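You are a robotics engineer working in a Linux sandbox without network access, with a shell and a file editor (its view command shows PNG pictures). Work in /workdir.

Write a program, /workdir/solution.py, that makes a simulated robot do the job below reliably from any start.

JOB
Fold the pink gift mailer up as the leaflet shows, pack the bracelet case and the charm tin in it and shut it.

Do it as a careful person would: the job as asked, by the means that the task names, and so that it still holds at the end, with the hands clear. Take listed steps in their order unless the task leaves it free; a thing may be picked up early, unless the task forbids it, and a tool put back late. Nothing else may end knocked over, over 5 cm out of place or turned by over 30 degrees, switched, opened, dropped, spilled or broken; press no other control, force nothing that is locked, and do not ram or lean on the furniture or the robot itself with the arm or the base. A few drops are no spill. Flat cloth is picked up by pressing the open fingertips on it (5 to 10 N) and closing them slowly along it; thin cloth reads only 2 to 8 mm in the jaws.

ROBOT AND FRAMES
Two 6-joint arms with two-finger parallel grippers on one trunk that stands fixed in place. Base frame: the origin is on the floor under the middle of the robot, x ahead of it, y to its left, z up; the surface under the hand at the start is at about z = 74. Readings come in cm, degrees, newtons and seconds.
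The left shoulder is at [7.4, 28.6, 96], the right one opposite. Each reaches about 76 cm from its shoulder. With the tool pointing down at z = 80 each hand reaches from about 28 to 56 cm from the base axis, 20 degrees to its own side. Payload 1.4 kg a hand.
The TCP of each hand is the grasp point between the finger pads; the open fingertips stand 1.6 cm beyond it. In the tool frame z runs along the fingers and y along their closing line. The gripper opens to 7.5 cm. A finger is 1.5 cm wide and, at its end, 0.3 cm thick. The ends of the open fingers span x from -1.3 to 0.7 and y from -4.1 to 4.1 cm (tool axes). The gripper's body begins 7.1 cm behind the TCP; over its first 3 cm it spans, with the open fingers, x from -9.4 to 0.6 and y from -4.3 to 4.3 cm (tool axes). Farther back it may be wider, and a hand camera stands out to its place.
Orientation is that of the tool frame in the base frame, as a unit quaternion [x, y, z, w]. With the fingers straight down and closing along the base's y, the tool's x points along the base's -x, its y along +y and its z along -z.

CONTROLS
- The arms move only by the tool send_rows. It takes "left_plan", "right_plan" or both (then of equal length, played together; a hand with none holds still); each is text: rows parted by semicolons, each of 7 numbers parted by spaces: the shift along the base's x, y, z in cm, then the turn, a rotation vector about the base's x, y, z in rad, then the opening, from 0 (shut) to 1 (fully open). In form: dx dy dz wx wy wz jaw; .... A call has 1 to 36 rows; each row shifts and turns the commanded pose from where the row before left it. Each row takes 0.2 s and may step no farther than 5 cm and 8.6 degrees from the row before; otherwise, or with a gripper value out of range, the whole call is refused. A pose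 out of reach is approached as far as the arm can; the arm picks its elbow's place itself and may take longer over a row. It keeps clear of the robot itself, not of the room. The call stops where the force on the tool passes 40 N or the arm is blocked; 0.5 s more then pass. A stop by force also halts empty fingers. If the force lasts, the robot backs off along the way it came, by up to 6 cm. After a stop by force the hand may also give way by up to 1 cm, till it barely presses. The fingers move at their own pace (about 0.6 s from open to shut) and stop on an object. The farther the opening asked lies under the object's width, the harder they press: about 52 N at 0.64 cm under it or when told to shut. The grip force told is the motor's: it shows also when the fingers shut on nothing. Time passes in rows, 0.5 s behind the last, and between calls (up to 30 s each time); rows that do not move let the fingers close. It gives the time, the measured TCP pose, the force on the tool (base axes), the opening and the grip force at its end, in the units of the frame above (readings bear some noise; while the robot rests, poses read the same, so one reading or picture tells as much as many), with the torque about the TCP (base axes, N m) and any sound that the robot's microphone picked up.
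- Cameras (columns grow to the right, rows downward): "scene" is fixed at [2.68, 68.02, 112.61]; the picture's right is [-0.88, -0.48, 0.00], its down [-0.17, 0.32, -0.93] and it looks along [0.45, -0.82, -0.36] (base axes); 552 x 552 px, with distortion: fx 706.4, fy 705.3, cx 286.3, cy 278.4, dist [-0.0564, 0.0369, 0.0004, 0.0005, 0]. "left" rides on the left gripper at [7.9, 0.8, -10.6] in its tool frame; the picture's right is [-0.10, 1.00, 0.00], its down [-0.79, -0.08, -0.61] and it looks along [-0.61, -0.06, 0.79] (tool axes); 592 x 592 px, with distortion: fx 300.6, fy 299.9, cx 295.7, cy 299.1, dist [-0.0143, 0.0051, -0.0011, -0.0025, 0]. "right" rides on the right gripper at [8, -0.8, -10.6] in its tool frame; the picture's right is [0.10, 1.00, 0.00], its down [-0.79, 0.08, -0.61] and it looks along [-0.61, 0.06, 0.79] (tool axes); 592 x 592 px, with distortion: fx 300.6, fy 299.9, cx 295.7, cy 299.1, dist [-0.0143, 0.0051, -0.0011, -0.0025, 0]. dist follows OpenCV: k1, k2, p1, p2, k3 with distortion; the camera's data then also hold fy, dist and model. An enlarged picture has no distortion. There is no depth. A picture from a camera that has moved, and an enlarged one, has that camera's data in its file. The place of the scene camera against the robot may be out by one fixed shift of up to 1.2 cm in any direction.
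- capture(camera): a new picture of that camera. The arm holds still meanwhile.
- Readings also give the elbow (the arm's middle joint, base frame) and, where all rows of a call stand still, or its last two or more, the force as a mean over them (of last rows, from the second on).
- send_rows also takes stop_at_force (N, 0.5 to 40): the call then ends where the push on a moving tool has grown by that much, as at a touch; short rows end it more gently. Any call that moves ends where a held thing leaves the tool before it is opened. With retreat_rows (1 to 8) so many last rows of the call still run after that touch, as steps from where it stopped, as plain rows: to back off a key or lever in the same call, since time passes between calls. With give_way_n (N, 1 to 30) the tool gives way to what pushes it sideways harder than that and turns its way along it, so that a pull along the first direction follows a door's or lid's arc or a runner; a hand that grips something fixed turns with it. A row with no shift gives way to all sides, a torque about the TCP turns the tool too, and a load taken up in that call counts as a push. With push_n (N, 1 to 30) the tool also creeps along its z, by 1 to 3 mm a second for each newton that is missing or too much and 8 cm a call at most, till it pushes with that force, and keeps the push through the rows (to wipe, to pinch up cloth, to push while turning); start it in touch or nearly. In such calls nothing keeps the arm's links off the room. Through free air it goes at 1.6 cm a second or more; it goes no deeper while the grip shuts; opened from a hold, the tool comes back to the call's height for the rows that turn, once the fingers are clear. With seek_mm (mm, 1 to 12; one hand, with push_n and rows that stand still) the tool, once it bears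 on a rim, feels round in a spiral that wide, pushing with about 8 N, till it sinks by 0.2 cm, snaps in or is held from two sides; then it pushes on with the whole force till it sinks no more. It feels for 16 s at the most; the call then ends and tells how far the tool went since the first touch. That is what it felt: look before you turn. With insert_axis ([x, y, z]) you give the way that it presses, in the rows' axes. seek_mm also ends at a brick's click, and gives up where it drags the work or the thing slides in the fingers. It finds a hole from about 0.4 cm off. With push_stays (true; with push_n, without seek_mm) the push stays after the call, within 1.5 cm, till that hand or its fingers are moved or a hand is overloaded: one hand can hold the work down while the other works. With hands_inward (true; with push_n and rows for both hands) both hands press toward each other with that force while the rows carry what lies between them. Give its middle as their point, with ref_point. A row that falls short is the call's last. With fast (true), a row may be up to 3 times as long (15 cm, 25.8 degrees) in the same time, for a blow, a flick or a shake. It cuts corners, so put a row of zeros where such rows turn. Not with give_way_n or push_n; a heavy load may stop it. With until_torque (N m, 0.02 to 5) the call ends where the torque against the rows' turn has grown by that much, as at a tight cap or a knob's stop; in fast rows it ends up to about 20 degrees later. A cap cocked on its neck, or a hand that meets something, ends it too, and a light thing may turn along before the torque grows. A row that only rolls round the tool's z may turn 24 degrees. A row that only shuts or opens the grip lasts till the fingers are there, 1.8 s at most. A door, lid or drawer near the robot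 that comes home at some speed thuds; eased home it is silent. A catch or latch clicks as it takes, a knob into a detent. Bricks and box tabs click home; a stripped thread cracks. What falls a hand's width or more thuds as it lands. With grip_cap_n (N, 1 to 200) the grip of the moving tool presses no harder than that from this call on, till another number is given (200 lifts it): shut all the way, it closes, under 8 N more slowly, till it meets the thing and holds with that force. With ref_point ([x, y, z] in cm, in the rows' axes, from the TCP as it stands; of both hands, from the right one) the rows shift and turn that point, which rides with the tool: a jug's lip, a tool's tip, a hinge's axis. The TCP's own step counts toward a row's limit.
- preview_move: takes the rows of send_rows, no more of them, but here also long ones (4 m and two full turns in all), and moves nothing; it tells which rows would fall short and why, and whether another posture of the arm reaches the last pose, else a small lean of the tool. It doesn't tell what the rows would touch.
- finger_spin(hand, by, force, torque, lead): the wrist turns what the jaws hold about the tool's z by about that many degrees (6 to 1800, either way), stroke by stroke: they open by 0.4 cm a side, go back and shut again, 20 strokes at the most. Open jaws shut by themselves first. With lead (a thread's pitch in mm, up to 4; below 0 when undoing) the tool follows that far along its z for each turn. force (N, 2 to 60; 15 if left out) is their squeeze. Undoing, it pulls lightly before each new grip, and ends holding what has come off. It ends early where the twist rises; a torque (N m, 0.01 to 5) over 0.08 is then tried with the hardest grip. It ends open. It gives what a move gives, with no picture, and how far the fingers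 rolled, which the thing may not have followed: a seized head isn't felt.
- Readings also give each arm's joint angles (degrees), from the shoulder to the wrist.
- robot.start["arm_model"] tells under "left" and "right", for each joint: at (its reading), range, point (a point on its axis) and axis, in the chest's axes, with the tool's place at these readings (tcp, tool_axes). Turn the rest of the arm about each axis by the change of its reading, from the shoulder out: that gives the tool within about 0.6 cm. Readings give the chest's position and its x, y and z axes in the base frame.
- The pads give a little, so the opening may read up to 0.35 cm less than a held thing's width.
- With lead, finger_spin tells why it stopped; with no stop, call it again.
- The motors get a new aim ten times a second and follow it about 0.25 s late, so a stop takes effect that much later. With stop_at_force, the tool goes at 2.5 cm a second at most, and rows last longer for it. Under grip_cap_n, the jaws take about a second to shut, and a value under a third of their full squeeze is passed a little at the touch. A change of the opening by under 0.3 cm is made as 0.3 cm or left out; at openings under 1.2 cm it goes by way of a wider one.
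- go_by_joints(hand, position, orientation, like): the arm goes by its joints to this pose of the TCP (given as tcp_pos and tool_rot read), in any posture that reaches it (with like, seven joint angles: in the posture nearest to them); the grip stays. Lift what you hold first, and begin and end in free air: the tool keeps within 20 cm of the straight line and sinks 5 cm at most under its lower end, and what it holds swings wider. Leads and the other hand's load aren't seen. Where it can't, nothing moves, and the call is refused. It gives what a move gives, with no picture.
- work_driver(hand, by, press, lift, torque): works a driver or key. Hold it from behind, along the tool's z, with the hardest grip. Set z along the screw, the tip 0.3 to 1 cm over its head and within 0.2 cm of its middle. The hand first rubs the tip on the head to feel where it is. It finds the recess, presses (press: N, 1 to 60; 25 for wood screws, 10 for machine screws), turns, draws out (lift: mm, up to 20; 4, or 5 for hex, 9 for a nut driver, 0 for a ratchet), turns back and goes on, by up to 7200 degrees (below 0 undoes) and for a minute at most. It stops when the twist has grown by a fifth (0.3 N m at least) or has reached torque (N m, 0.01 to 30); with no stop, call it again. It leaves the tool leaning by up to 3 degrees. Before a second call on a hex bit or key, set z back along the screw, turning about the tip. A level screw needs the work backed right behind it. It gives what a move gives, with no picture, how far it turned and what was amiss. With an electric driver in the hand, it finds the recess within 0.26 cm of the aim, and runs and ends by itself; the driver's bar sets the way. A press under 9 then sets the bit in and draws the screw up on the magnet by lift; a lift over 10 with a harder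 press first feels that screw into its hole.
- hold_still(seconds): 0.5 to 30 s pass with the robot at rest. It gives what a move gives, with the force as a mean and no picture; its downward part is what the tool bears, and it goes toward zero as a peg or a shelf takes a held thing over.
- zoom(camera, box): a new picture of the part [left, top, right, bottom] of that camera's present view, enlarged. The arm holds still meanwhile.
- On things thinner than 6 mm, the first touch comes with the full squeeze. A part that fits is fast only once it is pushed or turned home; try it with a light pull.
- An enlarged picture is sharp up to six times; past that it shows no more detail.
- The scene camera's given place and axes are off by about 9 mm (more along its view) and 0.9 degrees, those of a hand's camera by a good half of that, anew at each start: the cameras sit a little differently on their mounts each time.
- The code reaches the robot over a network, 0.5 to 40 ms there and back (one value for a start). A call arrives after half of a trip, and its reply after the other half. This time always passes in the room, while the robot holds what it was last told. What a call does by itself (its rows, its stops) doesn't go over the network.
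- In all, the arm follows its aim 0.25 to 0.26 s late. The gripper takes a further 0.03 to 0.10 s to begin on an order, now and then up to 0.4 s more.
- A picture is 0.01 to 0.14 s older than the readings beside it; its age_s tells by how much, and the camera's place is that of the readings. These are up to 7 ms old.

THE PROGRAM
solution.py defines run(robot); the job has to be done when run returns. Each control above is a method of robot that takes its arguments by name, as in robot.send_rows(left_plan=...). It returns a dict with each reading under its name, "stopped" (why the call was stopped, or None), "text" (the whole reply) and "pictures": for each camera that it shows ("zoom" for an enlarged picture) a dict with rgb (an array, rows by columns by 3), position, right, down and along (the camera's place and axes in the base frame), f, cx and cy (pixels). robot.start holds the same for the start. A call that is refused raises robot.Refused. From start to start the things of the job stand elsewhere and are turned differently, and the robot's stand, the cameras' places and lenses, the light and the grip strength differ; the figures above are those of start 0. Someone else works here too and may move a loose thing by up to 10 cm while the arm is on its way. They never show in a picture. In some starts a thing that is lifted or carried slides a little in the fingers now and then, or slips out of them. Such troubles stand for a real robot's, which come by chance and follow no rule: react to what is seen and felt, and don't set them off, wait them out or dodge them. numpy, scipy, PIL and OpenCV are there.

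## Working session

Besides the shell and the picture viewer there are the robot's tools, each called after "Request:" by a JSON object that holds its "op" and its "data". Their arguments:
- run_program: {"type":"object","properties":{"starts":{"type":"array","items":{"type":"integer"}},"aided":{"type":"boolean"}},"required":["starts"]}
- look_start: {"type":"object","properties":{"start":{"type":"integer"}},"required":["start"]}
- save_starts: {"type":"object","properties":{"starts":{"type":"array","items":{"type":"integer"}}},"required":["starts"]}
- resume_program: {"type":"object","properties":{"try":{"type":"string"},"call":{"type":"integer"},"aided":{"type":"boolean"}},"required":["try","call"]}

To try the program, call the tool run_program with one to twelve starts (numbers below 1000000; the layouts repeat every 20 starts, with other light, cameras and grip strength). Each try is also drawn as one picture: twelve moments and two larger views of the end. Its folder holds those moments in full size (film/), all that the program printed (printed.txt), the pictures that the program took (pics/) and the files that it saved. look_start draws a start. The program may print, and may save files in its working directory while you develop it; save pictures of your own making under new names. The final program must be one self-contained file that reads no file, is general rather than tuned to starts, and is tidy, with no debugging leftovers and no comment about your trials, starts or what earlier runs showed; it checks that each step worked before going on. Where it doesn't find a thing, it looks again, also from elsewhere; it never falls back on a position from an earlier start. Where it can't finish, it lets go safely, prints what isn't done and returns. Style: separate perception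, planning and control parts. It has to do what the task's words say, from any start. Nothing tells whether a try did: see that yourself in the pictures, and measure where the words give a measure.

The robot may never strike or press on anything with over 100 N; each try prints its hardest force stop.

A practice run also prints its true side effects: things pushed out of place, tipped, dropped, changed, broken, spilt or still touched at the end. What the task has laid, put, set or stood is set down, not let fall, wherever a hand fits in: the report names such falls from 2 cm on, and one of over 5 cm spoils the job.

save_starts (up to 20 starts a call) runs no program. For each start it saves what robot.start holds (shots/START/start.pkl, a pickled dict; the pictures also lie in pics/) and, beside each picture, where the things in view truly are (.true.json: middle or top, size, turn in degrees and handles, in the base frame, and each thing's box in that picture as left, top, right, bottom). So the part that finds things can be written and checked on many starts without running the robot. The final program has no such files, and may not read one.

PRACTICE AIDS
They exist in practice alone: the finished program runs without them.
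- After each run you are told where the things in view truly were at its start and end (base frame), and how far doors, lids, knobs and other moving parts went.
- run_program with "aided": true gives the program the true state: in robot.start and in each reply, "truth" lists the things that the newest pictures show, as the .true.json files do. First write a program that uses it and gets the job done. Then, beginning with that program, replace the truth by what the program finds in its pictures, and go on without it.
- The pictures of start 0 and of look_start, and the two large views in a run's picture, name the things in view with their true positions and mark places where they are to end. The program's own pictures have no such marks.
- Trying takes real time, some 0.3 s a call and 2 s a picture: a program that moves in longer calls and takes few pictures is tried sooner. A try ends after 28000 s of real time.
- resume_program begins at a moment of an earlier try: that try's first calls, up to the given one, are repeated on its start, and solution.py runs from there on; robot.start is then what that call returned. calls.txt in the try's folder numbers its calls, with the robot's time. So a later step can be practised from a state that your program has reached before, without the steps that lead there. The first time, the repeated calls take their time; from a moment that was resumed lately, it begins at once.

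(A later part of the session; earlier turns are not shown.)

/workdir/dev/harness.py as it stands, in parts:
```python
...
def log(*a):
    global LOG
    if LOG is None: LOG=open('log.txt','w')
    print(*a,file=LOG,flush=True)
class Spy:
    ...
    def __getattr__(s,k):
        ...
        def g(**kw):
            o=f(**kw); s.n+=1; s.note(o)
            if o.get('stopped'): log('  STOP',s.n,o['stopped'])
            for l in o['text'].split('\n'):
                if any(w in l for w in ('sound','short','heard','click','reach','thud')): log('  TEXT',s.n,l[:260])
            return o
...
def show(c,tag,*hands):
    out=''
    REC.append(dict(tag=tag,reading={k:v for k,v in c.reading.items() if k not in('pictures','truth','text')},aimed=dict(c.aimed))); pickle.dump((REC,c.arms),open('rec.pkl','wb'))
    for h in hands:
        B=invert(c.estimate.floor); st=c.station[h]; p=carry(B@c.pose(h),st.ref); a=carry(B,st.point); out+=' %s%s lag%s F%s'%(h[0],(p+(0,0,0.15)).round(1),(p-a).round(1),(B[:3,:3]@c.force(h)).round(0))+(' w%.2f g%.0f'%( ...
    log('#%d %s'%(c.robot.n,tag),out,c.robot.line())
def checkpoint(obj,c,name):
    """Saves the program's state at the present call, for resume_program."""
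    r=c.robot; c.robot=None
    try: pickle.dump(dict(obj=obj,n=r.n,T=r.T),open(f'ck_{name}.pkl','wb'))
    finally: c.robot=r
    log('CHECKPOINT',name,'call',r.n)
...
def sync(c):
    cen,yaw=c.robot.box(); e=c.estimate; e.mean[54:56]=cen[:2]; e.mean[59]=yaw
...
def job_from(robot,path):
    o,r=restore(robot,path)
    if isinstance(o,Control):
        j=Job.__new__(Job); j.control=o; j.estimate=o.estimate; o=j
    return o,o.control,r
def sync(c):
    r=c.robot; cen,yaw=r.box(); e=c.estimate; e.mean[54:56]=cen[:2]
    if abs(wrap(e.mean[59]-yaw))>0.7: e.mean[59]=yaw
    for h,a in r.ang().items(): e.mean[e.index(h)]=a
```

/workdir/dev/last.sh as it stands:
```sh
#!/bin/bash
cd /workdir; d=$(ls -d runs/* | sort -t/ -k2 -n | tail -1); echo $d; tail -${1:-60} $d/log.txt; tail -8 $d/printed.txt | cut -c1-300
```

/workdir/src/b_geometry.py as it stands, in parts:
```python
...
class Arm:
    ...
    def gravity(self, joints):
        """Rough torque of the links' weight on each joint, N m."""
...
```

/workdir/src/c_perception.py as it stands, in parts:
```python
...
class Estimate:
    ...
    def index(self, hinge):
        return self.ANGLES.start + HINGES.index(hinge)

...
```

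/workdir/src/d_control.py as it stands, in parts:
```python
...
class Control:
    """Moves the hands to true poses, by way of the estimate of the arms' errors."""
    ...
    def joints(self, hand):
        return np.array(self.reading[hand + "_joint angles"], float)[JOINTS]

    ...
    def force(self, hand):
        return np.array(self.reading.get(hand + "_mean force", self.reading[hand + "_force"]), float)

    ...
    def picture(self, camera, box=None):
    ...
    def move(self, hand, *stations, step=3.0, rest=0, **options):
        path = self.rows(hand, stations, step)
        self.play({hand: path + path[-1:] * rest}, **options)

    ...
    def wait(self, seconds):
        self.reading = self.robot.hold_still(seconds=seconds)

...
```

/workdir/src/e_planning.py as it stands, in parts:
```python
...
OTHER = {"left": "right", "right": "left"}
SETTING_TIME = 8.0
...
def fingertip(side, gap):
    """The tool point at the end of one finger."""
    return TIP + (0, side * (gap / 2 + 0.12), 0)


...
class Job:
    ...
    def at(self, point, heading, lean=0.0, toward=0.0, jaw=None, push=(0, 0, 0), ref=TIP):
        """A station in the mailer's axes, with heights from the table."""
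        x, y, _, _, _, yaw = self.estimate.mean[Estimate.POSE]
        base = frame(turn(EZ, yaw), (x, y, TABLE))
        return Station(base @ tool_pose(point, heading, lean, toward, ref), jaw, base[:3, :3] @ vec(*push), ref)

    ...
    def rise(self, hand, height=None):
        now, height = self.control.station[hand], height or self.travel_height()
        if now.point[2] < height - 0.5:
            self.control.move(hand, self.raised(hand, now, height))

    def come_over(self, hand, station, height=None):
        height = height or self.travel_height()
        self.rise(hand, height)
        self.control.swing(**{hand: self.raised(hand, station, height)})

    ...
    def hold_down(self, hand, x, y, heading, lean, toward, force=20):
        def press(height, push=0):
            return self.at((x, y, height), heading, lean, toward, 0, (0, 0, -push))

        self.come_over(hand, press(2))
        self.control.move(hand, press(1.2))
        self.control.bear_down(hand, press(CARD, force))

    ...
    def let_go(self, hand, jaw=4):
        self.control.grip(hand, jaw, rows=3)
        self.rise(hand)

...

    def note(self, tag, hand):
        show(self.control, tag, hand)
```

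```bash
cd /workdir; dev/last.sh
```

```text
runs/026_start14
#77 start  box 38.2 3.9 74.1 y-3 t0 | I=9 fS=80 fFE=-1? fBE=-1 nS=79
#83 grip  box 38.1 3.7 74.2 y-2 t0 | fS=86
#83 grip  r[ 8.7 -4.1  3. ] lag[-0.1 -0.2 -0.2] F[ 4.  2. -1.] w0.23 g53 | 
#86 sweep 45  l[ 6.3 11.1  2.5] lag[ 0.4 -0.1  0. ] F[ 8.  1. -0.] box 37.9 3.7 74.2 y-2 t0 | fFE=45
#87 sweep 90  l[4.2 7.8 2.6] lag[ 0.2 -0.2  0.1] F[ 6.  1. -3.] | fFE=94
#88 sweep 135  l[5.4 4.1 3. ] lag[ 0.5 -0.4  0.5] F[-5.  2.  1.] | fFE=144
#89 held  l[5.5 4.  3. ] lag[ 0.6 -0.4  0.5] F[-4.  2.  2.] | fFE=145
#94 ear  | fS=80 fFE=86
#99 grip  box 37.8 3.9 74.2 y-1 t0 | nS=86
#99 grip  r[-8.9 -4.2  3.1] lag[-0.2 -0.2 -0.1] F[-3. -2.  2.] w0.23 g46 | 
#102 sweep 45  l[-6.  11.1  2.8] lag[-0.1 -0.1  0.3] F[-5.  1.  3.] box 38.7 3.3 74.2 y-3 t0 | nS=84 nFE=39
#103 sweep 90  l[-4.3  7.8  2.8] lag[-0.3 -0.2  0.3] F[-4.  3.  2.] | nFE=91
#104 sweep 135  l[-5.5  4.3  2.6] lag[-0.6 -0.2  0.1] F[-1.  3.  1.] | nFE=149
#105 held  l[-5.4  4.2  2.6] lag[-0.5 -0.2  0.1] F[-1.  2. -0.] | 
#110 ear  box 38.6 3.5 74.2 y-2 t0 | nS=80 nFE=88
#115 grip  | fS=86
#115 grip  l[8.8 4.  3.3] lag[ 0.  -0.1  0.1] F[ 2.  0. -0.] w0.23 g52 | 
#118 sweep 45  r[  6.  -11.3   2.3] lag[ 0.1 -0.1 -0.2] F[ 7.  1. -2.] | fBE=45
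#119 sweep 90  r[ 3.9 -8.   2.5] lag[-0.1  0.  -0. ] F[-2. -4. -1.] | fBE=89
#120 sweep 135  r[ 5.4 -4.2  2.8] lag[0.5 0.2 0.3] F[-6. -5.  2.] | fBE=141
#121 held  r[ 5.4 -4.1  2.8] lag[0.5 0.3 0.3] F[-5. -3.  2.] | 
#126 ear  | fS=81 fBE=83
#131 grip  box 39.1 3.4 74.2 y-2 t0 | nS=85
#131 grip  l[-8.9  3.9  3.4] lag[ 0.3 -0.2  0.2] F[-3.  1.  1.] w0.23 g46 | 
#134 sweep 45  r[ -5.9 -11.2   2.7] lag[0.  0.  0.2] F[-4. -2.  2.] box 39.3 3.6 74.2 y-1 t0 | nBE=47
#135 sweep 90  r[-4.  -8.   2.7] lag[-0.   0.   0.2] F[-4. -4.  1.] | nBE=88
#136 sweep 135  r[-5.6 -4.6  2.5] lag[-0.6 -0.2  0. ] F[-3. -5.  3.] | nBE=138
#137 held  r[-5.5 -4.6  2.5] lag[-0.6 -0.1 -0. ] F[-2. -4.  3.] | 
#142 ear  | nS=80 nBE=82
CHECKPOINT ears call 142
```

```bash
cd /workdir; python3 - <<'E'
s=open('src/e_planning.py').read()
b=s.index("    def note")
s=s[:b]+'''    def roll_front(self, hand):
        """Raises the front wall, rolls its inner wall over the ears and pinches the tabs home."""
        control = self.control

        def finger(y, z, lean, gap=0.0, squeeze=0.0):
            return self.at((0, y, z), 0, lean, 90, gap - squeeze, ref=fingertip(-1, gap))

        def on_front(angle):
            return finger(END_Y + 4.6 * cos(angle) + 0.35 * sin(angle), 0.15 + 4.6 * sin(angle) - 0.2 * cos(angle), 52)

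        def on_inner(bend, squeeze=0.0):
            radius, lean = np.interp(bend, (0, 90), (2.2, 3.9)), np.interp(bend, (0, 30, 180), (52, 52, 0))
            y = END_Y - 0.67 * sin(bend / 2) - radius * sin(bend) + 0.3 * cos(bend)
            z = 5.85 + 0.67 * cos(bend / 2) + radius * cos(bend) + 0.3 * sin(bend)
            behind = np.interp(bend, (0, 30, 65, 105), (8.0, 9.4, 9.4, 7.95))
            return finger(y, z, lean, max((behind - y) / cos(lean) - 0.24, 0), squeeze)

        self.come_over(hand, finger(21.5, 2, 52))
        control.move(hand, finger(21.5, 2, 52), grip_cap_n=40)
        control.move(hand, finger(20.5, 0.45, 52), finger(19.0, 0.45, 52), finger(17.3, 1.4, 52), step=0.6)
        self.note("under", hand)
        control.move(hand, finger(15, 1.8, 52), finger(12.2, 1.7, 52), step=1.0)
        self.note("deep", hand)
        control.move(hand, *[on_front(a) for a in (35, 50, 65, 80, 91)], step=1.0)
        control.wait(SETTING_TIME)
        self.note("up", hand)
        for bends in ((0, 15, 30), (45, 60), (75, 90), (105, 120, 135), (150, 165), (180,)):
            control.move(hand, *[on_inner(b) for b in bends], step=0.7)
            self.note(f"roll {bends[-1]}", hand)
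        control.move(hand, on_inner(180, 0.8), rest=5)
        self.note("pinch", hand)
        control.wait(3)
        self.let_go(hand, 3)
        self.note("free", hand)

'''+s[b:]
open('src/e_planning.py','w').write(s)
E
cat > solution.py <<'E'
import sys,re; sys.path.insert(0,'/workdir/dev')
from harness import *
def run(robot):
    j,c,r=job_from(robot,'/workdir/runs/026_start14/ck_ears.pkl')
    def look(t): c.picture('scene'); sync(c); show(c,t)
    look('start')
    j.come_over('left',j.at((0,21,9),0,52,90,0)); look('start')
    j.hold_down('right',0,-5,90,30,-90); show(c,'hold','right')
    j.roll_front('left'); j.rise('right'); look('end')
    checkpoint(j,c,'front')
E
python3 dev/mock.py 14 runs/026_start14/ck_ears.pkl 2>&1 | tail -18 | cut -c1-200
```

```text
mock ok
```

Request:
{"op": "resume_program", "data": {"try": "026_start14", "call": 142, "aided": true}}

```text
start 14: the program crashed; ended at 318 s after 15 calls; force stops 1, the hardest at 40 N; side effects: gift mailer is still touched; gift mailer inner is still touched; picture: runs/027_start14/film.png
truly, at the start (base frame, cm): pink gift mailer middle [38.2, 3.9, 74.1], turned 177.0 degrees; bracelet case middle [41.8, -40.7, 74.9], turned 24.0 degrees; pink gift mailer inside top [38.2, 3.7, 74.3], turned 177.0 degrees; charm tin middle [38.3, 33.7, 74.8], turned -66.0 degrees; pink gift mailer wall top middle [38.8, 17.6, 74.1], turned to -0.0 degrees (shut 90.0, open 0.0); pink gift mailer front wall middle [38.7, 14.4, 74.1], turned to -0.0 degrees (shut 90.0, open 0.0); pink gift mailer inner wall middle [38.9, 20.7, 74.1], turned to -0.0 degrees (shut 90.0, open 0.0); pink gift mailer right front ear middle [27.2, 14.6, 74.1], turned to -0.0 degrees (shut 90.0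, open 0.0); pink gift mailer left front ear middle [50.1, 13.6, 74.1], turned to -0.0 degrees (shut 90.0, open 0.0); pink gift mailer right lid wing middle [26.8, -16.5, 74.1], turned to 0.0 degrees (shut 90.0, open 0.0); pink gift mailer right side middle [26.7, 4.4, 74.1], turned to -0.0 degrees (shut 90.0, open 0.0); pink gift mailer lid middle [37.2, -16.6, 74.1], turned to 0.0 degrees (shut 90.0, open 0.0); pink gift mailer right back ear middle [26.2, -5.9, 74.1], turned to 0.0 degrees (shut 90.0, open 0.0); pink gift mailer back wall middle [37.7, -6.7, 74.1], turned to -0.0 degrees (shut 90.0, open 0.0); pink gift mailer lid flap middle [36.8, -26.2, 74.1], turned to 0.0 degrees (shut 90.0, open 0.0); pink gift mailer left side middle [49.7, 3.3, 74.1], turned to -0.0 degrees (shut 90.0, open 0.0)
truly, at the end (base frame, cm): pink gift mailer middle [39.6, 3.1, 74.1], turned 177.0 degrees; bracelet case middle [41.8, -40.7, 74.9], turned 24.0 degrees; pink gift mailer inside top [39.6, 2.9, 74.3], turned 177.0 degrees; charm tin middle [38.3, 33.7, 74.8], turned -66.0 degrees; pink gift mailer wall top middle [40.0, 10.9, 80.2], turned to 5.5 degrees (shut 90.0, open 0.0); pink gift mailer inner wall middle [40.0, 10.0, 83.2], turned to 15.6 degrees (shut 90.0, open 0.0); pink gift mailer back wall middle [39.0, -7.4, 74.1], turned to 0.1 degrees (shut 90.0, open 0.0); pink gift mailer front wall middle [40.0, 10.8, 77.0], turned to 87.7 degrees (shut 90.0, open 0.0); pink gift mailer right back ear middle [32.9, -4.4, 77.5], turned to 81.4 degrees (shut 90.0, open 0.0); pink gift mailer left back ear middle [45.5, -4.9, 77.5], turned to 82.7 degrees (shut 90.0, open 0.0); pink gift mailer right front ear middle [33.7, 10.8, 77.5], turned to 89.1 degrees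 (shut 90.0, open 0.0); pink gift mailer left front ear middle [46.2, 10.1, 77.5], turned to 89.1 degrees (shut 90.0, open 0.0); pink gift mailer right side middle [30.4, 3.5, 77.0], turned to 79.5 degrees (shut 90.0, open 0.0); pink gift mailer left side middle [48.7, 2.6, 77.0], turned to 79.6 degrees (shut 90.0, open 0.0); pink gift mailer lid middle [38.5, -17.4, 74.2], turned to -0.1 degrees (shut 90.0, open 0.0); pink gift mailer right lid wing middle [28.1, -17.2, 74.2], turned to 0.3 degrees (shut 90.0, open 0.0)
truly, parts that move: pink gift mailer wall top turns from 90 (shut) to 0 (open) degrees: -0 at the start, -0 to 16.2 on the way, 5.5 at the end; pink gift mailer front wall turns from 90 (shut) to 0 (open) degrees: -0 at the start, -0 to 87.7 on the way, 87.7 at the end; pink gift mailer inner wall turns from 90 (shut) to 0 (open) degrees: -0 at the start, -0 to 32.5 on the way, 15.6 at the end; pink gift mailer right front ear turns from 90 (shut) to 0 (open) degrees: -0 at the start, -0.7 to 149.3 on the way, 89.1 at the end; pink gift mailer left front ear turns from 90 (shut) to 0 (open) degrees: -0 at the start, -1.1 to 145.3 on the way, 89.1 at the end; pink gift mailer right lid wing turns from 90 (shut) to 0 (open) degrees: 0 at the start, 0 to 0.3 on the way, 0.3 at the end; pink gift mailer right side turns from 90 (shut) to 0 (open) degrees: -0 at the start, -0 to 85.5 on the way, 79.5 at the end; pink gift mailer lid turns from 90 (shut) to 0 (open) degrees: 0 at the start, -0.3 to 0.1 on the way, -0.1 at the end
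Traceback (most recent call last):
  File "solution.py", line 9, in run
    j.roll_front('left'); j.rise('right'); look('end')
    ~~~~~~~~~~~~^^^^^^^^
  File "/workdir/src/e_planning.py", line 208, in roll_front
    control.move(hand, *[on_inner(b) for b in bends], step=0.7)
    ~~~~~~~~~~~~^^^^^^^^^^^^^^^^^^^^^^^^^^^^^^^^^^^^^^^^^^^^^^^
  File "/workdir/src/d_control.py", line 142, in move
    self.play({hand: path + path[-1:] * rest}, **options)
    ~~~~~~~~~^^^^^^^^^^^^^^^^^^^^^^^^^^^^^^^^^^^^^^^^^^^^
  File "/workdir/src/d_control.py", line 138, in play
    raise Trouble(f"a move was cut short: {fault}")
harness.Trouble: a move was cut short: stopped in row 9 (right hand): the force on the tool passed its limit at 40 N (the readings are from after the stop); the commanded pose is now the measured one
```

```bash
cd /workdir; dev/last.sh
```

```text
runs/027_start14
#143 start  box 39.4 3.6 74.1 y-1 t0 | I=9 fS=80 fFE=86 fBE=83 nS=80 nFE=88 nBE=82
#145 start  | 
#150 hold  r[-0.5 -6.   0.1] lag[-0.5 -1.  -0.8] F[ 1. -0. 21.] | 
#153 under  l[ 0.  17.7  1. ] lag[ 0.   0.4 -0.4] F[ 4.  7. -3.] | F=3 R=4 I=15
#154 deep  l[ 0.4 13.2  1. ] lag[ 0.4  1.  -0.7] F[ 4.  9. -3.] box 39.6 3.2 74.1 y-3 t0 | F=9 R=16 I=32
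#156 up  l[-0.   8.5  4.1] lag[-0.   0.5 -0.7] F[ 4.  4. -4.] | F=72 R=3 I=13
  STOP 157 stopped in row 9 (right hand): the force on the tool passed its limit at 40 N (the readings are from after the stop); the commanded pose is now the measured one
    control.move(hand, *[on_inner(b) for b in bends], step=0.7)
    ~~~~~~~~~~~~^^^^^^^^^^^^^^^^^^^^^^^^^^^^^^^^^^^^^^^^^^^^^^^
  File "/workdir/src/d_control.py", line 142, in move
    self.play({hand: path + path[-1:] * rest}, **options)
    ~~~~~~~~~^^^^^^^^^^^^^^^^^^^^^^^^^^^^^^^^^^^^^^^^^^^^
  File "/workdir/src/d_control.py", line 138, in play
    raise Trouble(f"a move was cut short: {fault}")
harness.Trouble: a move was cut short: stopped in row 9 (right hand): the force on the tool passed its limit at 40 N (the readings are from after the stop); the commanded pose is now the measured one
```

```bash
cd /workdir; tail -3 runs/027_start14/calls.txt | cut -c1-400; ls runs/027_start14/film; python3 - <<'E'
import sys; sys.path.insert(0,'dev')
from harness import *
for d in ('026','027'):
  R,arms=pickle.load(open(f'runs/{d}_start14/rec.pkl','rb'))
  for r in R:
    if r['tag'] in('start','ear','grip','held'): continue
    print(r['tag'],*[(h[0],(r['aimed'][h]-np.array(r['reading'][h+'_joint angles'])[JOINTS]).round(1),r['reading'][h+'_force']) for h in HANDS])
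E
```

```text
155 307.1 s send_rows
156 315.6 s hold_still
157 318.0 s send_rows
00_161s.png
01_170s.png
02_190s.png
03_201s.png
04_219s.png
05_231s.png
06_264s.png
07_282s.png
08_288s.png
09_288s.png
10_316s.png
11_318s.png
sweep 45 ('l', array([ 0. , -0.1,  0.2,  1.3, -0.6, -0.5]), [8.1, 1.2, -0.4]) ('r', array([-0. , -0.1, -0.4, -0.1, -0.1,  0.4]), [1.4, 0.1, 0.3])
sweep 90 ('l', array([ 0.1,  0. , -0.1,  0.5, -0.4, -0.2]), [6.5, 1.0, -3.0]) ('r', array([-0. , -0.1, -0.4, -0.1, -0.1,  0.4]), [1.1, -0.5, 0.2])
sweep 135 ('l', array([-0. ,  0.3,  0.1, -0.8, -0.2, -0.4]), [-5.4, 2.5, 1.4]) ('r', array([-0. , -0.1, -0.4, -0.1, -0.1,  0.4]), [1.0, 0.2, -0.4])
sweep 45 ('l', array([-0.1,  0.6, -0.3, -0.6,  0.1, -0.6]), [-5.2, 0.7, 3.0]) ('r', array([ 0.2,  0.1, -0.3,  0.4, -1. ,  0.5]), [-1.5, -1.7, 0.3])
sweep 90 ('l', array([ 0. ,  0.4, -0.1, -1. ,  0. ,  0. ]), [-4.4, 3.2, 2.5]) ('r', array([ 0.2,  0.1, -0.3,  0.4, -1. ,  0.5]), [-2.0, -3.7, 1.7])
sweep 135 ('l', array([-0.1,  0.2,  0.2, -0.6, -0.5, -0. ]), [-1.1, 2.6, 0.9]) ('r', array([ 0.2,  0.1, -0.3,  0.4, -1. ,  0.5]), [-1.9, -3.2, 1.3])
sweep 45 ('l', array([-0. , -0.1,  0.6, -0.7,  0.2, -0.3]), [-1.4, 0.2, 0.0]) ('r', array([ 0.3, -0.3, -0.4,  0.9, -0.1,  1.1]), [7.3, 1.2, -2.5])
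sweep 90 ('l', array([-0. , -0.1,  0.6, -0.8,  0.1, -0.3]), [-2.4, 1.0, 1.6]) ('r', array([ 0.1, -0.1, -0.3, -0.4, -0.1,  1.2]), [-2.5, -3.8, -1.3])
sweep 135 ('l', array([-0. , -0.1,  0.6, -0.5, -0. , -0.3]), [-0.3, 0.4, -0.3]) ('r', array([ 0.2,  0.3, -0.6, -0. ,  0.5,  1.2]), [-5.7, -4.4, 1.8])
sweep 45 ('l', array([-0.3,  0.1,  0.5,  0.3, -0.6, -0.5]), [-2.6, 1.9, 1.1]) ('r', array([ 0. ,  0.3, -0.4, -0.1,  0.3,  0.2]), [-4.1, -1.5, 2.5])
sweep 90 ('l', array([-0.3,  0. ,  0.5,  0.3, -0.7, -0.5]), [-2.4, 1.7, 1.0]) ('r', array([ 0.2,  0.5, -0.8,  0.1, -0.2,  1.1]), [-3.9, -4.0, 1.5])
sweep 135 ('l', array([-0.3,  0. ,  0.5,  0.2, -0.6, -0.5]), [-3.4, 0.4, 2.4]) ('r', array([ 0.3,  0.3, -0.5, -0.8,  0.2,  1.5]), [-3.1, -4.4, 3.0])
hold ('l', array([-0.4, -0.1,  0.8, -0. , -1.1,  0. ]), [-4.6, -1.6, 1.3]) ('r', array([0.2, 1.3, 0.1, 3.4, 2.5, 1. ]), [0.5, -0.3, 21.4])
under ('l', array([ 0.1, -0.4,  0.7, -0.6, -1.7,  0.6]), [4.3, 7.1, -3.1]) ('r', array([0.2, 1.3, 0. , 3.5, 2.6, 1. ]), [-0.3, -0.9, 21.3])
deep ('l', array([ 0.5, -0.1,  0.8, -0.5, -3.1,  2.1]), [4.4, 9.0, -2.8]) ('r', array([0.3, 1.4, 0. , 3.1, 2.1, 0.9]), [-0.8, -2.9, 23.2])
up ('l', array([-0. , -0.1,  0.1, -0.6, -2.8,  0.5]), [3.5, 3.3, -3.6]) ('r', array([0.3, 1.5, 0. , 2.8, 1.8, 0.9]), [-0.8, -3.4, 24.2])
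```

```bash
cd /workdir; python3 - <<'E'
import cv2,numpy as np
ims=[cv2.imread(f'runs/027_start14/film/{n}.png') for n in ('10_316s','11_318s')]
print(ims[0].shape)
cv2.imwrite('/tmp/a.png',np.hstack([cv2.resize(i[100:480,80:500],None,fx=1.4,fy=1.4) for i in ims]))
E
```

```text
(400, 640, 3)
```

View /tmp/a.png

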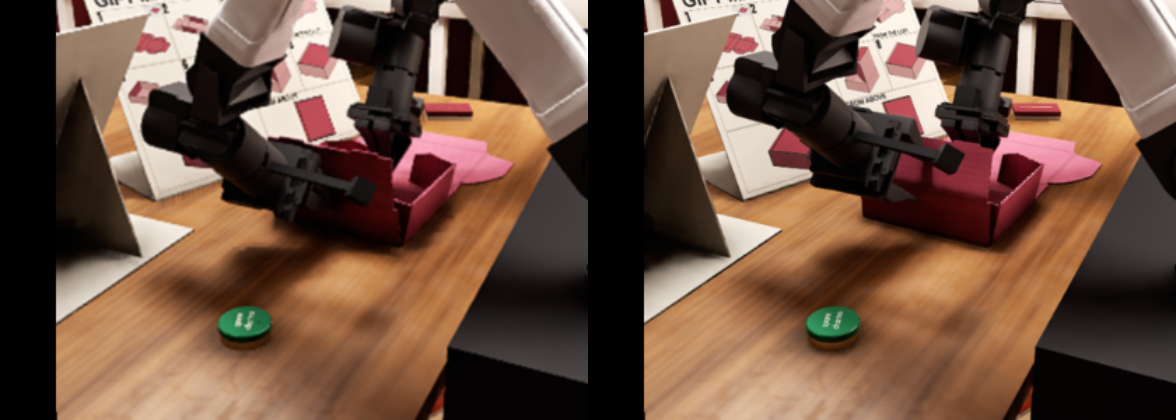

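```bash
cd /workdir; python3 - <<'E'
s=open('dev/harness.py').read()
s=s.replace("log('  STOP',s.n,o['stopped'])","log('  STOP',s.n,o['stopped'][:90],o['left_force'],o['right_force'])")
open('dev/harness.py','w').write(s)
s=open('src/e_planning.py').read()
s=s.replace('''        for bends in ((0, 15, 30), (45, 60), (75, 90), (105, 120, 135), (150, 165), (180,)):''','''        for z in (5.5, 6.5, 7.5):
            control.move(hand, finger(8.1, z, 52), step=0.7)
            self.note(f"z {z}", hand)
        for bends in ((0,), (15,), (30,), (45, 60), (75, 90), (105, 120, 135), (150, 165), (180,)):''')
s=s.replace("show(self.control, tag, hand)","show(self.control, tag + str(self.control.force(OTHER[hand]).round()), hand)")
s=s.replace('''        self.note("up", hand)''','''        self.note("up", hand); checkpoint(self, control, "up")''')
open('src/e_planning.py','w').write(s)
E
sed -i "s/j.hold_down('right',0,-5,90,30,-90); show(c,'hold','right')/j.hold_down('right',0,-3.5,90,15,-90,15); show(c,'hold','right'); look('held')/" solution.py; python3 dev/mock.py 14 runs/026_start14/ck_ears.pkl 2>&1 | tail -18 | cut -c1-200
```

```text
CLOSE call 19 ['left'] hands 1.8 body 22.4 table 10.1 run:9 > roll_front:211
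CLOSE call 20 ['left'] hands 0.8 body 22.4 table 10.3 run:9 > roll_front:211
CLOSE call 21 ['left'] hands 0.8 body 22.4 table 10.4 run:9 > roll_front:213
CLOSE call 22 ['left'] hands 0.8 body 22.4 table 10.4 run:9 > roll_front:216 > let_go:159
CLOSE call 23 ['left'] hands 0.8 body 22.4 table 12.8 run:9 > roll_front:216 > let_go:160 > rise:66
CLOSE call 24 ['right'] hands 0.1 body 16.2 table 9.8 run:9 > rise:66
mock ok
```

```bash
cd /workdir; sed -i "s/j.hold_down('right',0,-3.5,90,15,-90,15)/j.hold_down('right',0,-4,90,30,-90,14)/" solution.py; python3 dev/mock.py 14 runs/026_start14/ck_ears.pkl 2>&1 | tail -18 | cut -c1-200
```

```text
mock ok
```

Request:
{"op": "resume_program", "data": {"try": "026_start14", "call": 142, "aided": true}}

```text
start 14: the program crashed; ended at 327 s after 25 calls; force stops 1, the hardest at 44 N; side effects: gift mailer is still touched; gift mailer front is still touched; gift mailer inner is still touched; picture: runs/028_start14/film.png
truly, at the start (base frame, cm): pink gift mailer middle [38.2, 3.9, 74.1], turned 177.0 degrees; bracelet case middle [41.8, -40.7, 74.9], turned 24.0 degrees; pink gift mailer inside top [38.2, 3.7, 74.3], turned 177.0 degrees; charm tin middle [38.3, 33.7, 74.8], turned -66.0 degrees; pink gift mailer wall top middle [38.8, 17.6, 74.1], turned to -0.0 degrees (shut 90.0, open 0.0); pink gift mailer front wall middle [38.7, 14.4, 74.1], turned to -0.0 degrees (shut 90.0, open 0.0); pink gift mailer inner wall middle [38.9, 20.7, 74.1], turned to -0.0 degrees (shut 90.0, open 0.0); pink gift mailer right front ear middle [27.2, 14.6, 74.1], turned to -0.0 degrees (shut 90.0, open 0.0); pink gift mailer left front ear middle [50.1, 13.6, 74.1], turned to -0.0 degrees (shut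 90.0, open 0.0); pink gift mailer right lid wing middle [26.8, -16.5, 74.1], turned to 0.0 degrees (shut 90.0, open 0.0); pink gift mailer right side middle [26.7, 4.4, 74.1], turned to -0.0 degrees (shut 90.0, open 0.0); pink gift mailer lid middle [37.2, -16.6, 74.1], turned to 0.0 degrees (shut 90.0, open 0.0); pink gift mailer right back ear middle [26.2, -5.9, 74.1], turned to 0.0 degrees (shut 90.0, open 0.0); pink gift mailer back wall middle [37.7, -6.7, 74.1], turned to -0.0 degrees (shut 90.0, open 0.0); pink gift mailer lid flap middle [36.8, -26.2, 74.1], turned to 0.0 degrees (shut 90.0, open 0.0); pink gift mailer left side middle [49.7, 3.3, 74.1], turned to -0.0 degrees (shut 90.0, open 0.0)
truly, at the end (base frame, cm): pink gift mailer middle [39.6, 2.6, 74.1], turned 177.0 degrees; bracelet case middle [41.8, -40.7, 74.9], turned 24.0 degrees; pink gift mailer inside top [39.6, 2.4, 74.3], turned 177.0 degrees; charm tin middle [38.3, 33.7, 74.8], turned -66.0 degrees; pink gift mailer wall top middle [40.0, 9.9, 80.2], turned to 22.7 degrees (shut 90.0, open 0.0); pink gift mailer inner wall middle [39.9, 7.0, 80.1], turned to 73.3 degrees (shut 90.0, open 0.0); pink gift mailer front wall middle [40.0, 10.1, 77.0], turned to 91.9 degrees (shut 90.0, open 0.0); pink gift mailer back wall middle [39.1, -7.9, 74.2], turned to 0.2 degrees (shut 90.0, open 0.0); pink gift mailer right back ear middle [33.0, -4.8, 77.4], turned to 81.6 degrees (shut 90.0, open 0.0); pink gift mailer left back ear middle [45.4, -5.4, 77.4], turned to 82.9 degrees (shut 90.0, open 0.0); pink gift mailer right front ear middle [33.7, 9.7, 77.4], turned to 100.6 degrees (shut 90.0, open 0.0); pink gift mailer left front ear middle [46.3, 9.0, 77.4], turned to 101.5 degrees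 (shut 90.0, open 0.0); pink gift mailer right side middle [30.5, 3.1, 77.0], turned to 80.4 degrees (shut 90.0, open 0.0); pink gift mailer left side middle [48.7, 2.1, 77.0], turned to 80.6 degrees (shut 90.0, open 0.0); pink gift mailer lid middle [38.5, -17.9, 74.2], turned to -0.2 degrees (shut 90.0, open 0.0); pink gift mailer right lid wing middle [28.2, -17.7, 74.2], turned to 0.3 degrees (shut 90.0, open 0.0)
truly, parts that move: pink gift mailer wall top turns from 90 (shut) to 0 (open) degrees: -0 at the start, -0 to 37.1 on the way, 22.7 at the end; pink gift mailer front wall turns from 90 (shut) to 0 (open) degrees: -0 at the start, -0 to 93.5 on the way, 91.9 at the end; pink gift mailer inner wall turns from 90 (shut) to 0 (open) degrees: -0 at the start, -0 to 73.3 on the way, 73.3 at the end; pink gift mailer right front ear turns from 90 (shut) to 0 (open) degrees: -0 at the start, -0 to 109.1 on the way, 100.6 at the end; pink gift mailer left front ear turns from 90 (shut) to 0 (open) degrees: -0 at the start, -0 to 109.8 on the way, 101.5 at the end; pink gift mailer right lid wing turns from 90 (shut) to 0 (open) degrees: 0 at the start, 0 to 0.3 on the way, 0.3 at the end; pink gift mailer right side turns from 90 (shut) to 0 (open) degrees: -0 at the start, -0 to 80.4 on the way, 80.4 at the end; pink gift mailer lid turns from 90 (shut) to 0 (open) degrees: 0 at the start, -0.2 to 0 on the way, -0.2 at the end
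Traceback (most recent call last):
  File "solution.py", line 9, in run
    j.roll_front('left'); j.rise('right'); look('end')
    ~~~~~~~~~~~~^^^^^^^^
  File "/workdir/src/e_planning.py", line 211, in roll_front
    control.move(hand, *[on_inner(b) for b in bends], step=0.7)
    ~~~~~~~~~~~~^^^^^^^^^^^^^^^^^^^^^^^^^^^^^^^^^^^^^^^^^^^^^^^
  File "/workdir/src/d_control.py", line 142, in move
    self.play({hand: path + path[-1:] * rest}, **options)
    ~~~~~~~~~^^^^^^^^^^^^^^^^^^^^^^^^^^^^^^^^^^^^^^^^^^^^
  File "/workdir/src/d_control.py", line 138, in play
    raise Trouble(f"a move was cut short: {fault}")
harness.Trouble: a move was cut short: stopped in row 4 (left hand): the force on the tool passed its limit at 44 N (the readings are from after the stop); the commanded pose is now the measured one
```

```bash
cd /workdir; dev/last.sh
```

```text
runs/028_start14
#143 start  box 39.4 3.6 74.1 y-1 t0 | I=9 fS=80 fFE=86 fBE=83 nS=80 nFE=88 nBE=82
#145 start  | 
#150 hold  r[-0.4 -4.8  0.2] lag[-0.4 -0.8 -0.7] F[-1. -1. 14.] | 
#151 held  | 
#154 under[ 0. -1. 14.]  l[ 0.  17.7  1. ] lag[ 0.   0.4 -0.4] F[ 4.  6. -3.] | F=4 R=4 I=15
#155 deep[-2. -3. 16.]  l[ 0.2 13.1  1.1] lag[ 0.2  0.9 -0.6] F[ 3. 12. -0.] box 39.6 3.1 74.1 y-3 t0 | F=10 R=15 I=32
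#157 up[-0. -4. 18.]  l[-0.   8.4  4.1] lag[-0.   0.4 -0.7] F[-0.  3. -3.] box 39.6 2.6 74.1 y-3 t0 | F=68 R=1 I=13
CHECKPOINT up call 157
#158 z 5.5[-1. -3. 18.]  l[0.1 8.4 4.7] lag[ 0.1  0.3 -0.8] F[ 0.  2. -5.] | F=70
#159 z 6.5[ 0. -4. 18.]  l[0.2 8.4 5.7] lag[ 0.2  0.3 -0.8] F[ 1.  0. -6.] | F=73
#160 z 7.5[-1. -5. 20.]  l[0.2 8.3 6.8] lag[ 0.2  0.2 -0.7] F[ 0.  2. -4.] | F=76
#161 roll 0[-1. -4. 18.]  l[0.2 8.2 8.1] lag[ 0.2  0.3 -0.7] F[-0.  2. -3.] | fFE=86
#162 roll 15[-0. -4. 18.]  l[0.1 7.4 8.9] lag[ 0.1  0.2 -0.1] F[-2.  1.  2.] w2.20 g0 | F=81 R=3 I=15 fFE=88
#163 roll 30[-0. -4. 18.]  l[0.1 6.5 9. ] lag[ 0.1  0.1 -0. ] F[-1.  3.  3.] w4.75 g0 | F=86 I=16 fFE=89
#164 roll 60[-0. -4. 18.]  l[0.  4.2 8.8] lag[ 0.  -0.4  0.5] F[0. 3. 1.] w6.25 g0 | F=93 R=12 I=28 fFE=105 nFE=104
#165 roll 90[ 0. -2. 18.]  l[-0.1  3.   7.3] lag[-0.1 -0.3  0.7] F[-6.  3.  5.] w5.95 g0 | R=37 I=32 fFE=110 nFE=109
#166 roll 135[-0. -4. 17.]  l[-0.3  3.1  5.8] lag[-0.3 -1.   2.3] F[ 2. 12. 29.] w3.83 g0 | R=28 I=62 fFE=104 nFE=103
  STOP 167 stopped in row 4 (left hand): the force on the tool passed its limit at 44 N (the readings [3.8, 3.1, 15.1] [-0.5, -2.3, 5.7]
    control.move(hand, *[on_inner(b) for b in bends], step=0.7)
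    ~~~~~~~~~~~~^^^^^^^^^^^^^^^^^^^^^^^^^^^^^^^^^^^^^^^^^^^^^^^
  File "/workdir/src/d_control.py", line 142, in move
    self.play({hand: path + path[-1:] * rest}, **options)
    ~~~~~~~~~^^^^^^^^^^^^^^^^^^^^^^^^^^^^^^^^^^^^^^^^^^^^
  File "/workdir/src/d_control.py", line 138, in play
    raise Trouble(f"a move was cut short: {fault}")
harness.Trouble: a move was cut short: stopped in row 4 (left hand): the force on the tool passed its limit at 44 N (the readings are from after the stop); the commanded pose is now the measured one
```

```bash
cd /workdir; python3 - <<'E'
s=open('src/e_planning.py').read()
a=s.index("    def roll_front"); b=s.index("    def note")
s=s[:a]+'''    def roll_front(self, hand):
        """Raises the front wall, rolls its inner wall over the ears and pinches the tabs home."""
        control = self.control

        def finger(y, z, lean, gap=0.0, squeeze=0.0):
            return self.at((0, y, z), 0, lean, 90, gap - squeeze, ref=fingertip(-1, gap))

        def shaped(front, bend, squeeze=0.0):
            """One finger on the inner wall, the other behind the front wall."""
            lean, slack = np.interp(bend, (60, 180), (50, 0)), np.interp(bend, (45, 60, 90, 135), (-9, 1, 1, 0))
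            y, z = (vec(END_Y, CARD / 2) + 5.7 * vec(cos(front), sin(front))
                    + 0.67 * vec(cos(front + bend / 2), sin(front + bend / 2))
                    + 3.0 * vec(cos(front + bend), sin(front + bend)) + 0.3 * vec(sin(front + bend), -cos(front + bend)))
            behind = END_Y + 0.3 + 4 * cos(front) + slack
            return finger(y, z, lean, max((behind - y) / cos(lean) - 0.24, 0), squeeze)

        self.come_over(hand, finger(21.5, 2, 50))
        control.move(hand, finger(21.5, 2, 50), grip_cap_n=40)
        control.move(hand, finger(20.5, 0.5, 50), finger(19.0, 0.5, 50), finger(17.3, 1.0, 50), step=0.6)
        self.note("under", hand)
        for shapes in (((20, 15), (35, 20), (50, 27)), ((65, 33), (78, 40))):
            control.move(hand, *[shaped(*s) for s in shapes], step=1.0)
            self.note(f"up {shapes[-1]}", hand)
        control.wait(SETTING_TIME)
        for shapes in (((78, 50), (78, 60)), ((78, 75), (78, 90)), ((78, 105),), ((79, 120),), ((81, 135),), ((84, 150),),
                       ((87, 165),), ((90, 180),)):
            control.move(hand, *[shaped(*s) for s in shapes], step=0.7)
            self.note(f"roll {shapes[-1]}", hand)
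        control.move(hand, shaped(90, 180, 0.8), rest=5)
        self.note("pinch", hand)
        control.wait(3)
        self.let_go(hand, 3)
        self.note("free", hand)

'''+s[b:]
open('src/e_planning.py','w').write(s)
s=open('dev/harness.py').read()
s+='''
TRACK=[]
_play=Control.play
def _spy_play(self,paths,**kw):
    last={h:self.aimed[h] for h in paths}
    sl=self.__dict__.setdefault('dev_slack',{h:np.zeros(6) for h in HANDS})
    for h,p in paths.items():
        for st,q in p: sl[h]=np.clip(sl[h]+(q-last[h])/0.6,-1,1); last[h]=q
    _play(self,paths,**kw)
    who=traceback.extract_stack()[-3].name
    for h in paths: TRACK.append((h,who,self.aimed[h],sl[h].copy(),self.joints(h),self.arms[h].gravity(self.joints(h)),self.force(h)))
    pickle.dump(TRACK,open('track.pkl','wb'))
Control.play=_spy_play
'''
open('dev/harness.py','w').write(s)
E
sed -i "s/j.hold_down('right',0,-4,90,30,-90,14)/j.hold_down('right',0,-4,90,28,-90,17)/" solution.py; python3 dev/mock.py 14 runs/026_start14/ck_ears.pkl 2>&1 | tail -18 | cut -c1-200
```

```text
mock ok
```

Request:
{"op": "resume_program", "data": {"try": "026_start14", "call": 142, "aided": true}}

```text
start 14: the program ran to its end; ended at 336 s after 29 calls; force stops 0; side effects: none; picture: runs/029_start14/film.png
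truly, at the start (base frame, cm): pink gift mailer middle [38.2, 3.9, 74.1], turned 177.0 degrees; bracelet case middle [41.8, -40.7, 74.9], turned 24.0 degrees; pink gift mailer inside top [38.2, 3.7, 74.3], turned 177.0 degrees; charm tin middle [38.3, 33.7, 74.8], turned -66.0 degrees; pink gift mailer wall top middle [38.8, 17.6, 74.1], turned to -0.0 degrees (shut 90.0, open 0.0); pink gift mailer front wall middle [38.7, 14.4, 74.1], turned to -0.0 degrees (shut 90.0, open 0.0); pink gift mailer inner wall middle [38.9, 20.7, 74.1], turned to -0.0 degrees (shut 90.0, open 0.0); pink gift mailer right front ear middle [27.2, 14.6, 74.1], turned to -0.0 degrees (shut 90.0, open 0.0); pink gift mailer left front ear middle [50.1, 13.6, 74.1], turned to -0.0 degrees (shut 90.0, open 0.0); pink gift mailer right lid wing middle [26.8, -16.5, 74.1], turned to 0.0 degrees (shut 90.0, open 0.0); pink gift mailer right side middle [26.7, 4.4, 74.1], turned to -0.0 degrees (shut 90.0, open 0.0); pink gift mailer lid middle [37.2, -16.6, 74.1], turned to 0.0 degrees (shut 90.0, open 0.0); pink gift mailer right back ear middle [26.2, -5.9, 74.1], turned to 0.0 degrees (shut 90.0, open 0.0); pink gift mailer back wall middle [37.7, -6.7, 74.1], turned to -0.0 degrees (shut 90.0, open 0.0); pink gift mailer lid flap middle [36.8, -26.2, 74.1], turned to 0.0 degrees (shut 90.0, open 0.0); pink gift mailer left side middle [49.7, 3.3, 74.1], turned to -0.0 degrees (shut 90.0, open 0.0)
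truly, at the end (base frame, cm): pink gift mailer middle [39.4, 3.5, 74.1], turned 179.0 degrees; bracelet case middle [41.8, -40.7, 74.9], turned 24.0 degrees; pink gift mailer inside top [39.4, 3.3, 74.3], turned 179.0 degrees; charm tin middle [38.3, 33.7, 74.8], turned -66.0 degrees; pink gift mailer inner wall middle [39.6, 12.8, 81.1], turned to 68.8 degrees (shut 90.0, open 0.0); pink gift mailer wall top middle [39.6, 14.8, 79.0], turned to 18.1 degrees (shut 90.0, open 0.0); pink gift mailer front wall middle [39.6, 12.9, 76.4], turned to 52.1 degrees (shut 90.0, open 0.0); pink gift mailer left front ear middle [45.8, 10.9, 77.4], turned to 85.9 degrees (shut 90.0, open 0.0); pink gift mailer left back ear middle [45.4, -4.3, 77.4], turned to 83.0 degrees (shut 90.0, open 0.0); pink gift mailer right front ear middle [33.3, 11.1, 77.5], turned to 88.0 degrees (shut 90.0, open 0.0); pink gift mailer right back ear middle [32.9, -4.1, 77.5], turned to 81.7 degrees (shut 90.0, open 0.0); pink gift mailer back wall middle [39.1, -7.0, 74.2], turned to 0.0 degrees (shut 90.0, open 0.0); pink gift mailer left side middle [48.5, 3.3, 77.0], turned to 80.5 degrees (shut 90.0, open 0.0); pink gift mailer right side middle [30.2, 3.7, 77.0], turned to 79.7 degrees (shut 90.0, open 0.0); pink gift mailer lid middle [38.9, -17.0, 74.2], turned to -0.1 degrees (shut 90.0, open 0.0); pink gift mailer left lid wing middle [49.3, -17.6, 74.2], turned to 0.1 degrees (shut 90.0, open 0.0)
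truly, parts that move: pink gift mailer wall top turns from 90 (shut) to 0 (open) degrees: -0 at the start, -0 to 40.8 on the way, 18.1 at the end; pink gift mailer front wall turns from 90 (shut) to 0 (open) degrees: -0 at the start, -0 to 93.1 on the way, 52.1 at the end; pink gift mailer inner wall turns from 90 (shut) to 0 (open) degrees: -0 at the start, -0 to 117.5 on the way, 68.8 at the end; pink gift mailer right front ear turns from 90 (shut) to 0 (open) degrees: -0 at the start, -0 to 106.4 on the way, 88 at the end; pink gift mailer left front ear turns from 90 (shut) to 0 (open) degrees: -0 at the start, -0 to 107.1 on the way, 85.9 at the end; pink gift mailer right lid wing turns from 90 (shut) to 0 (open) degrees: 0 at the start, 0 to 0.3 on the way, 0.3 at the end; pink gift mailer right side turns from 90 (shut) to 0 (open) degrees: -0 at the start, -0 to 85.9 on the way, 79.7 at the end; pink gift mailer lid turns from 90 (shut) to 0 (open) degrees: 0 at the start, -0.2 to 0 on the way, -0.1 at the end
```

```bash
cd /workdir; dev/last.sh
```

```text
runs/029_start14
#143 start  box 39.4 3.6 74.1 y-1 t0 | I=9 fS=80 fFE=86 fBE=83 nS=80 nFE=88 nBE=82
#145 start  | 
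#150 hold  r[-0.5 -4.9  0.2] lag[-0.5 -0.9 -0.8] F[-3. -3. 17.] | 
#151 held  | 
#154 under[-2. -2. 18.]  l[-0.  17.9  0.4] lag[-0.   0.6 -0.6] F[ 5.  9. -3.] | R=4 I=16
#155 up (50, 27)[-1. -1. 17.]  l[ 0.1 13.1  7.4] lag[ 0.1  0.5 -0.6] F[ 4.  4. -3.] | F=44 R=9 I=19
#156 up (78, 40)[-1. -2. 17.]  l[0.  7.9 8.7] lag[ 0.   0.3 -0.5] F[ 3.  3. -3.] | F=82 R=6 I=16 fFE=88
#158 roll (78, 60)[-1. -0. 16.]  l[0.1 6.4 9. ] lag[ 0.1 -0.2  0.4] F[-1.  0.  4.] w4.70 g0 | F=91 R=7 fFE=92 nFE=92
#159 roll (78, 90)[-2. -1. 16.]  l[0.1 4.9 8.2] lag[ 0.1 -0.7  1. ] F[2. 1. 2.] w5.03 g1 | F=93 R=22 I=27 fFE=107 nFE=106
#160 roll (78, 105)[-2. -1. 17.]  l[0.1 4.5 7.3] lag[ 0.1 -0.9  0.9] F[-0.  1.  4.] w4.47 g2 | R=39 fFE=105 nFE=105
#161 roll (79, 120)[-1. -2. 17.]  l[0.1 4.5 6.8] lag[ 0.1 -0.8  1.3] F[-3.  5. 11.] w3.95 g1 | R=41 I=35 fFE=103 nFE=103
#162 roll (81, 135)[-1. -2. 16.]  l[0.  4.5 6.2] lag[ 0.  -0.9  1.6] F[ 0.  9. 20.] w3.17 g1 | R=31 I=58 fFE=101 nFE=101
#163 roll (84, 150)[-1. -0. 16.]  l[-0.2  4.8  5.8] lag[-0.2 -0.8  1.9] F[ 0. 10. 28.] w2.85 g14 | F=92 R=21 I=75 fFE=99 nFE=99
#164 roll (87, 165)[-2. -2. 16.]  l[-0.3  5.4  5.2] lag[-0.3 -0.7  2. ] F[ 1.  8. 31.] w2.50 g36 | R=5 I=97 fFE=95 nFE=95
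#165 roll (90, 180)[-1. -0. 16.]  l[-0.3  5.8  5. ] lag[-0.3 -0.8  2.1] F[ 0.  6. 34.] w2.40 g30 | I=103 fFE=93 nS=81 nFE=93
#166 pinch[-1. -1. 17.]  l[-0.2  6.3  4.6] lag[-0.2 -0.4  1.7] F[ 3.  1. 29.] w1.82 g31 | F=90 R=20 I=113 fS=84 fFE=90 nS=84 nFE=90
#169 free[-2. -1. 17.]  l[0.5 6.4 9.1] lag[ 0.5 -0.2 -0.2] F[ 1. -0. -2.] w3.02 g0 | F=52 R=18 I=69 fS=81 fFE=86 nS=80 nFE=88
#171 end  | 
CHECKPOINT front call 171
```

```bash
cd /workdir; python3 - <<'E'
s=open('src/e_planning.py').read()
a=s.index("        def shaped"); b=s.index("        control.move(hand, shaped(90, 180, 0.8)")
s=s[:a]+'''        def shaped(front, bend, squeeze=0.0):
            """One finger on the inner wall, the other behind the front wall."""
            slope = front + bend
            lean, radius = np.interp(slope, (140, 180, 270), (48, 32, 0)), np.interp(slope, (140, 200), (4.6, 3.6))
            spot = (5.7 * vec(cos(front), sin(front)) + 0.67 * vec(cos(front + bend / 2), sin(front + bend / 2))
                    + radius * vec(cos(slope), sin(slope)) + 0.3 * vec(sin(slope), -cos(slope)))
            normal = vec(sin(front), -cos(front))
            gap = (0.3 - spot @ normal) / (vec(cos(lean), -sin(lean)) @ normal) - 0.24
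            gap = np.interp(slope, (85, 110, 135, 155), (0, gap + 0.8, gap + 0.8, gap))
            return finger(*(spot + (END_Y, CARD / 2)), lean, np.clip(gap, 0, JAW), squeeze)

        self.come_over(hand, finger(21.5, 2, 48))
        control.move(hand, finger(21.5, 2, 48), grip_cap_n=40)
        control.move(hand, finger(20.5, 0.5, 48), finger(18.8, 0.5, 48), finger(18.0, 1.6, 48), step=0.6)
        self.note("under", hand)
        for shapes in (((20, 22), (35, 38)), ((48, 55), (56, 75)), ((60, 95),), ((62, 110),), ((62, 120),), ((63, 130),), ((64, 140),), ((70, 138),),
                       ((76, 140),), ((80, 148),), ((84, 158),), ((87, 168),), ((90, 180),)):
            control.move(hand, *[shaped(*s) for s in shapes], step=0.7)
            self.note(f"roll {shapes[-1]}", hand)
'''+s[b:]
open('src/e_planning.py','w').write(s)
E
python3 dev/mock.py 14 runs/026_start14/ck_ears.pkl 2>&1 | tail -18 | cut -c1-200
```

```text
mock ok
```

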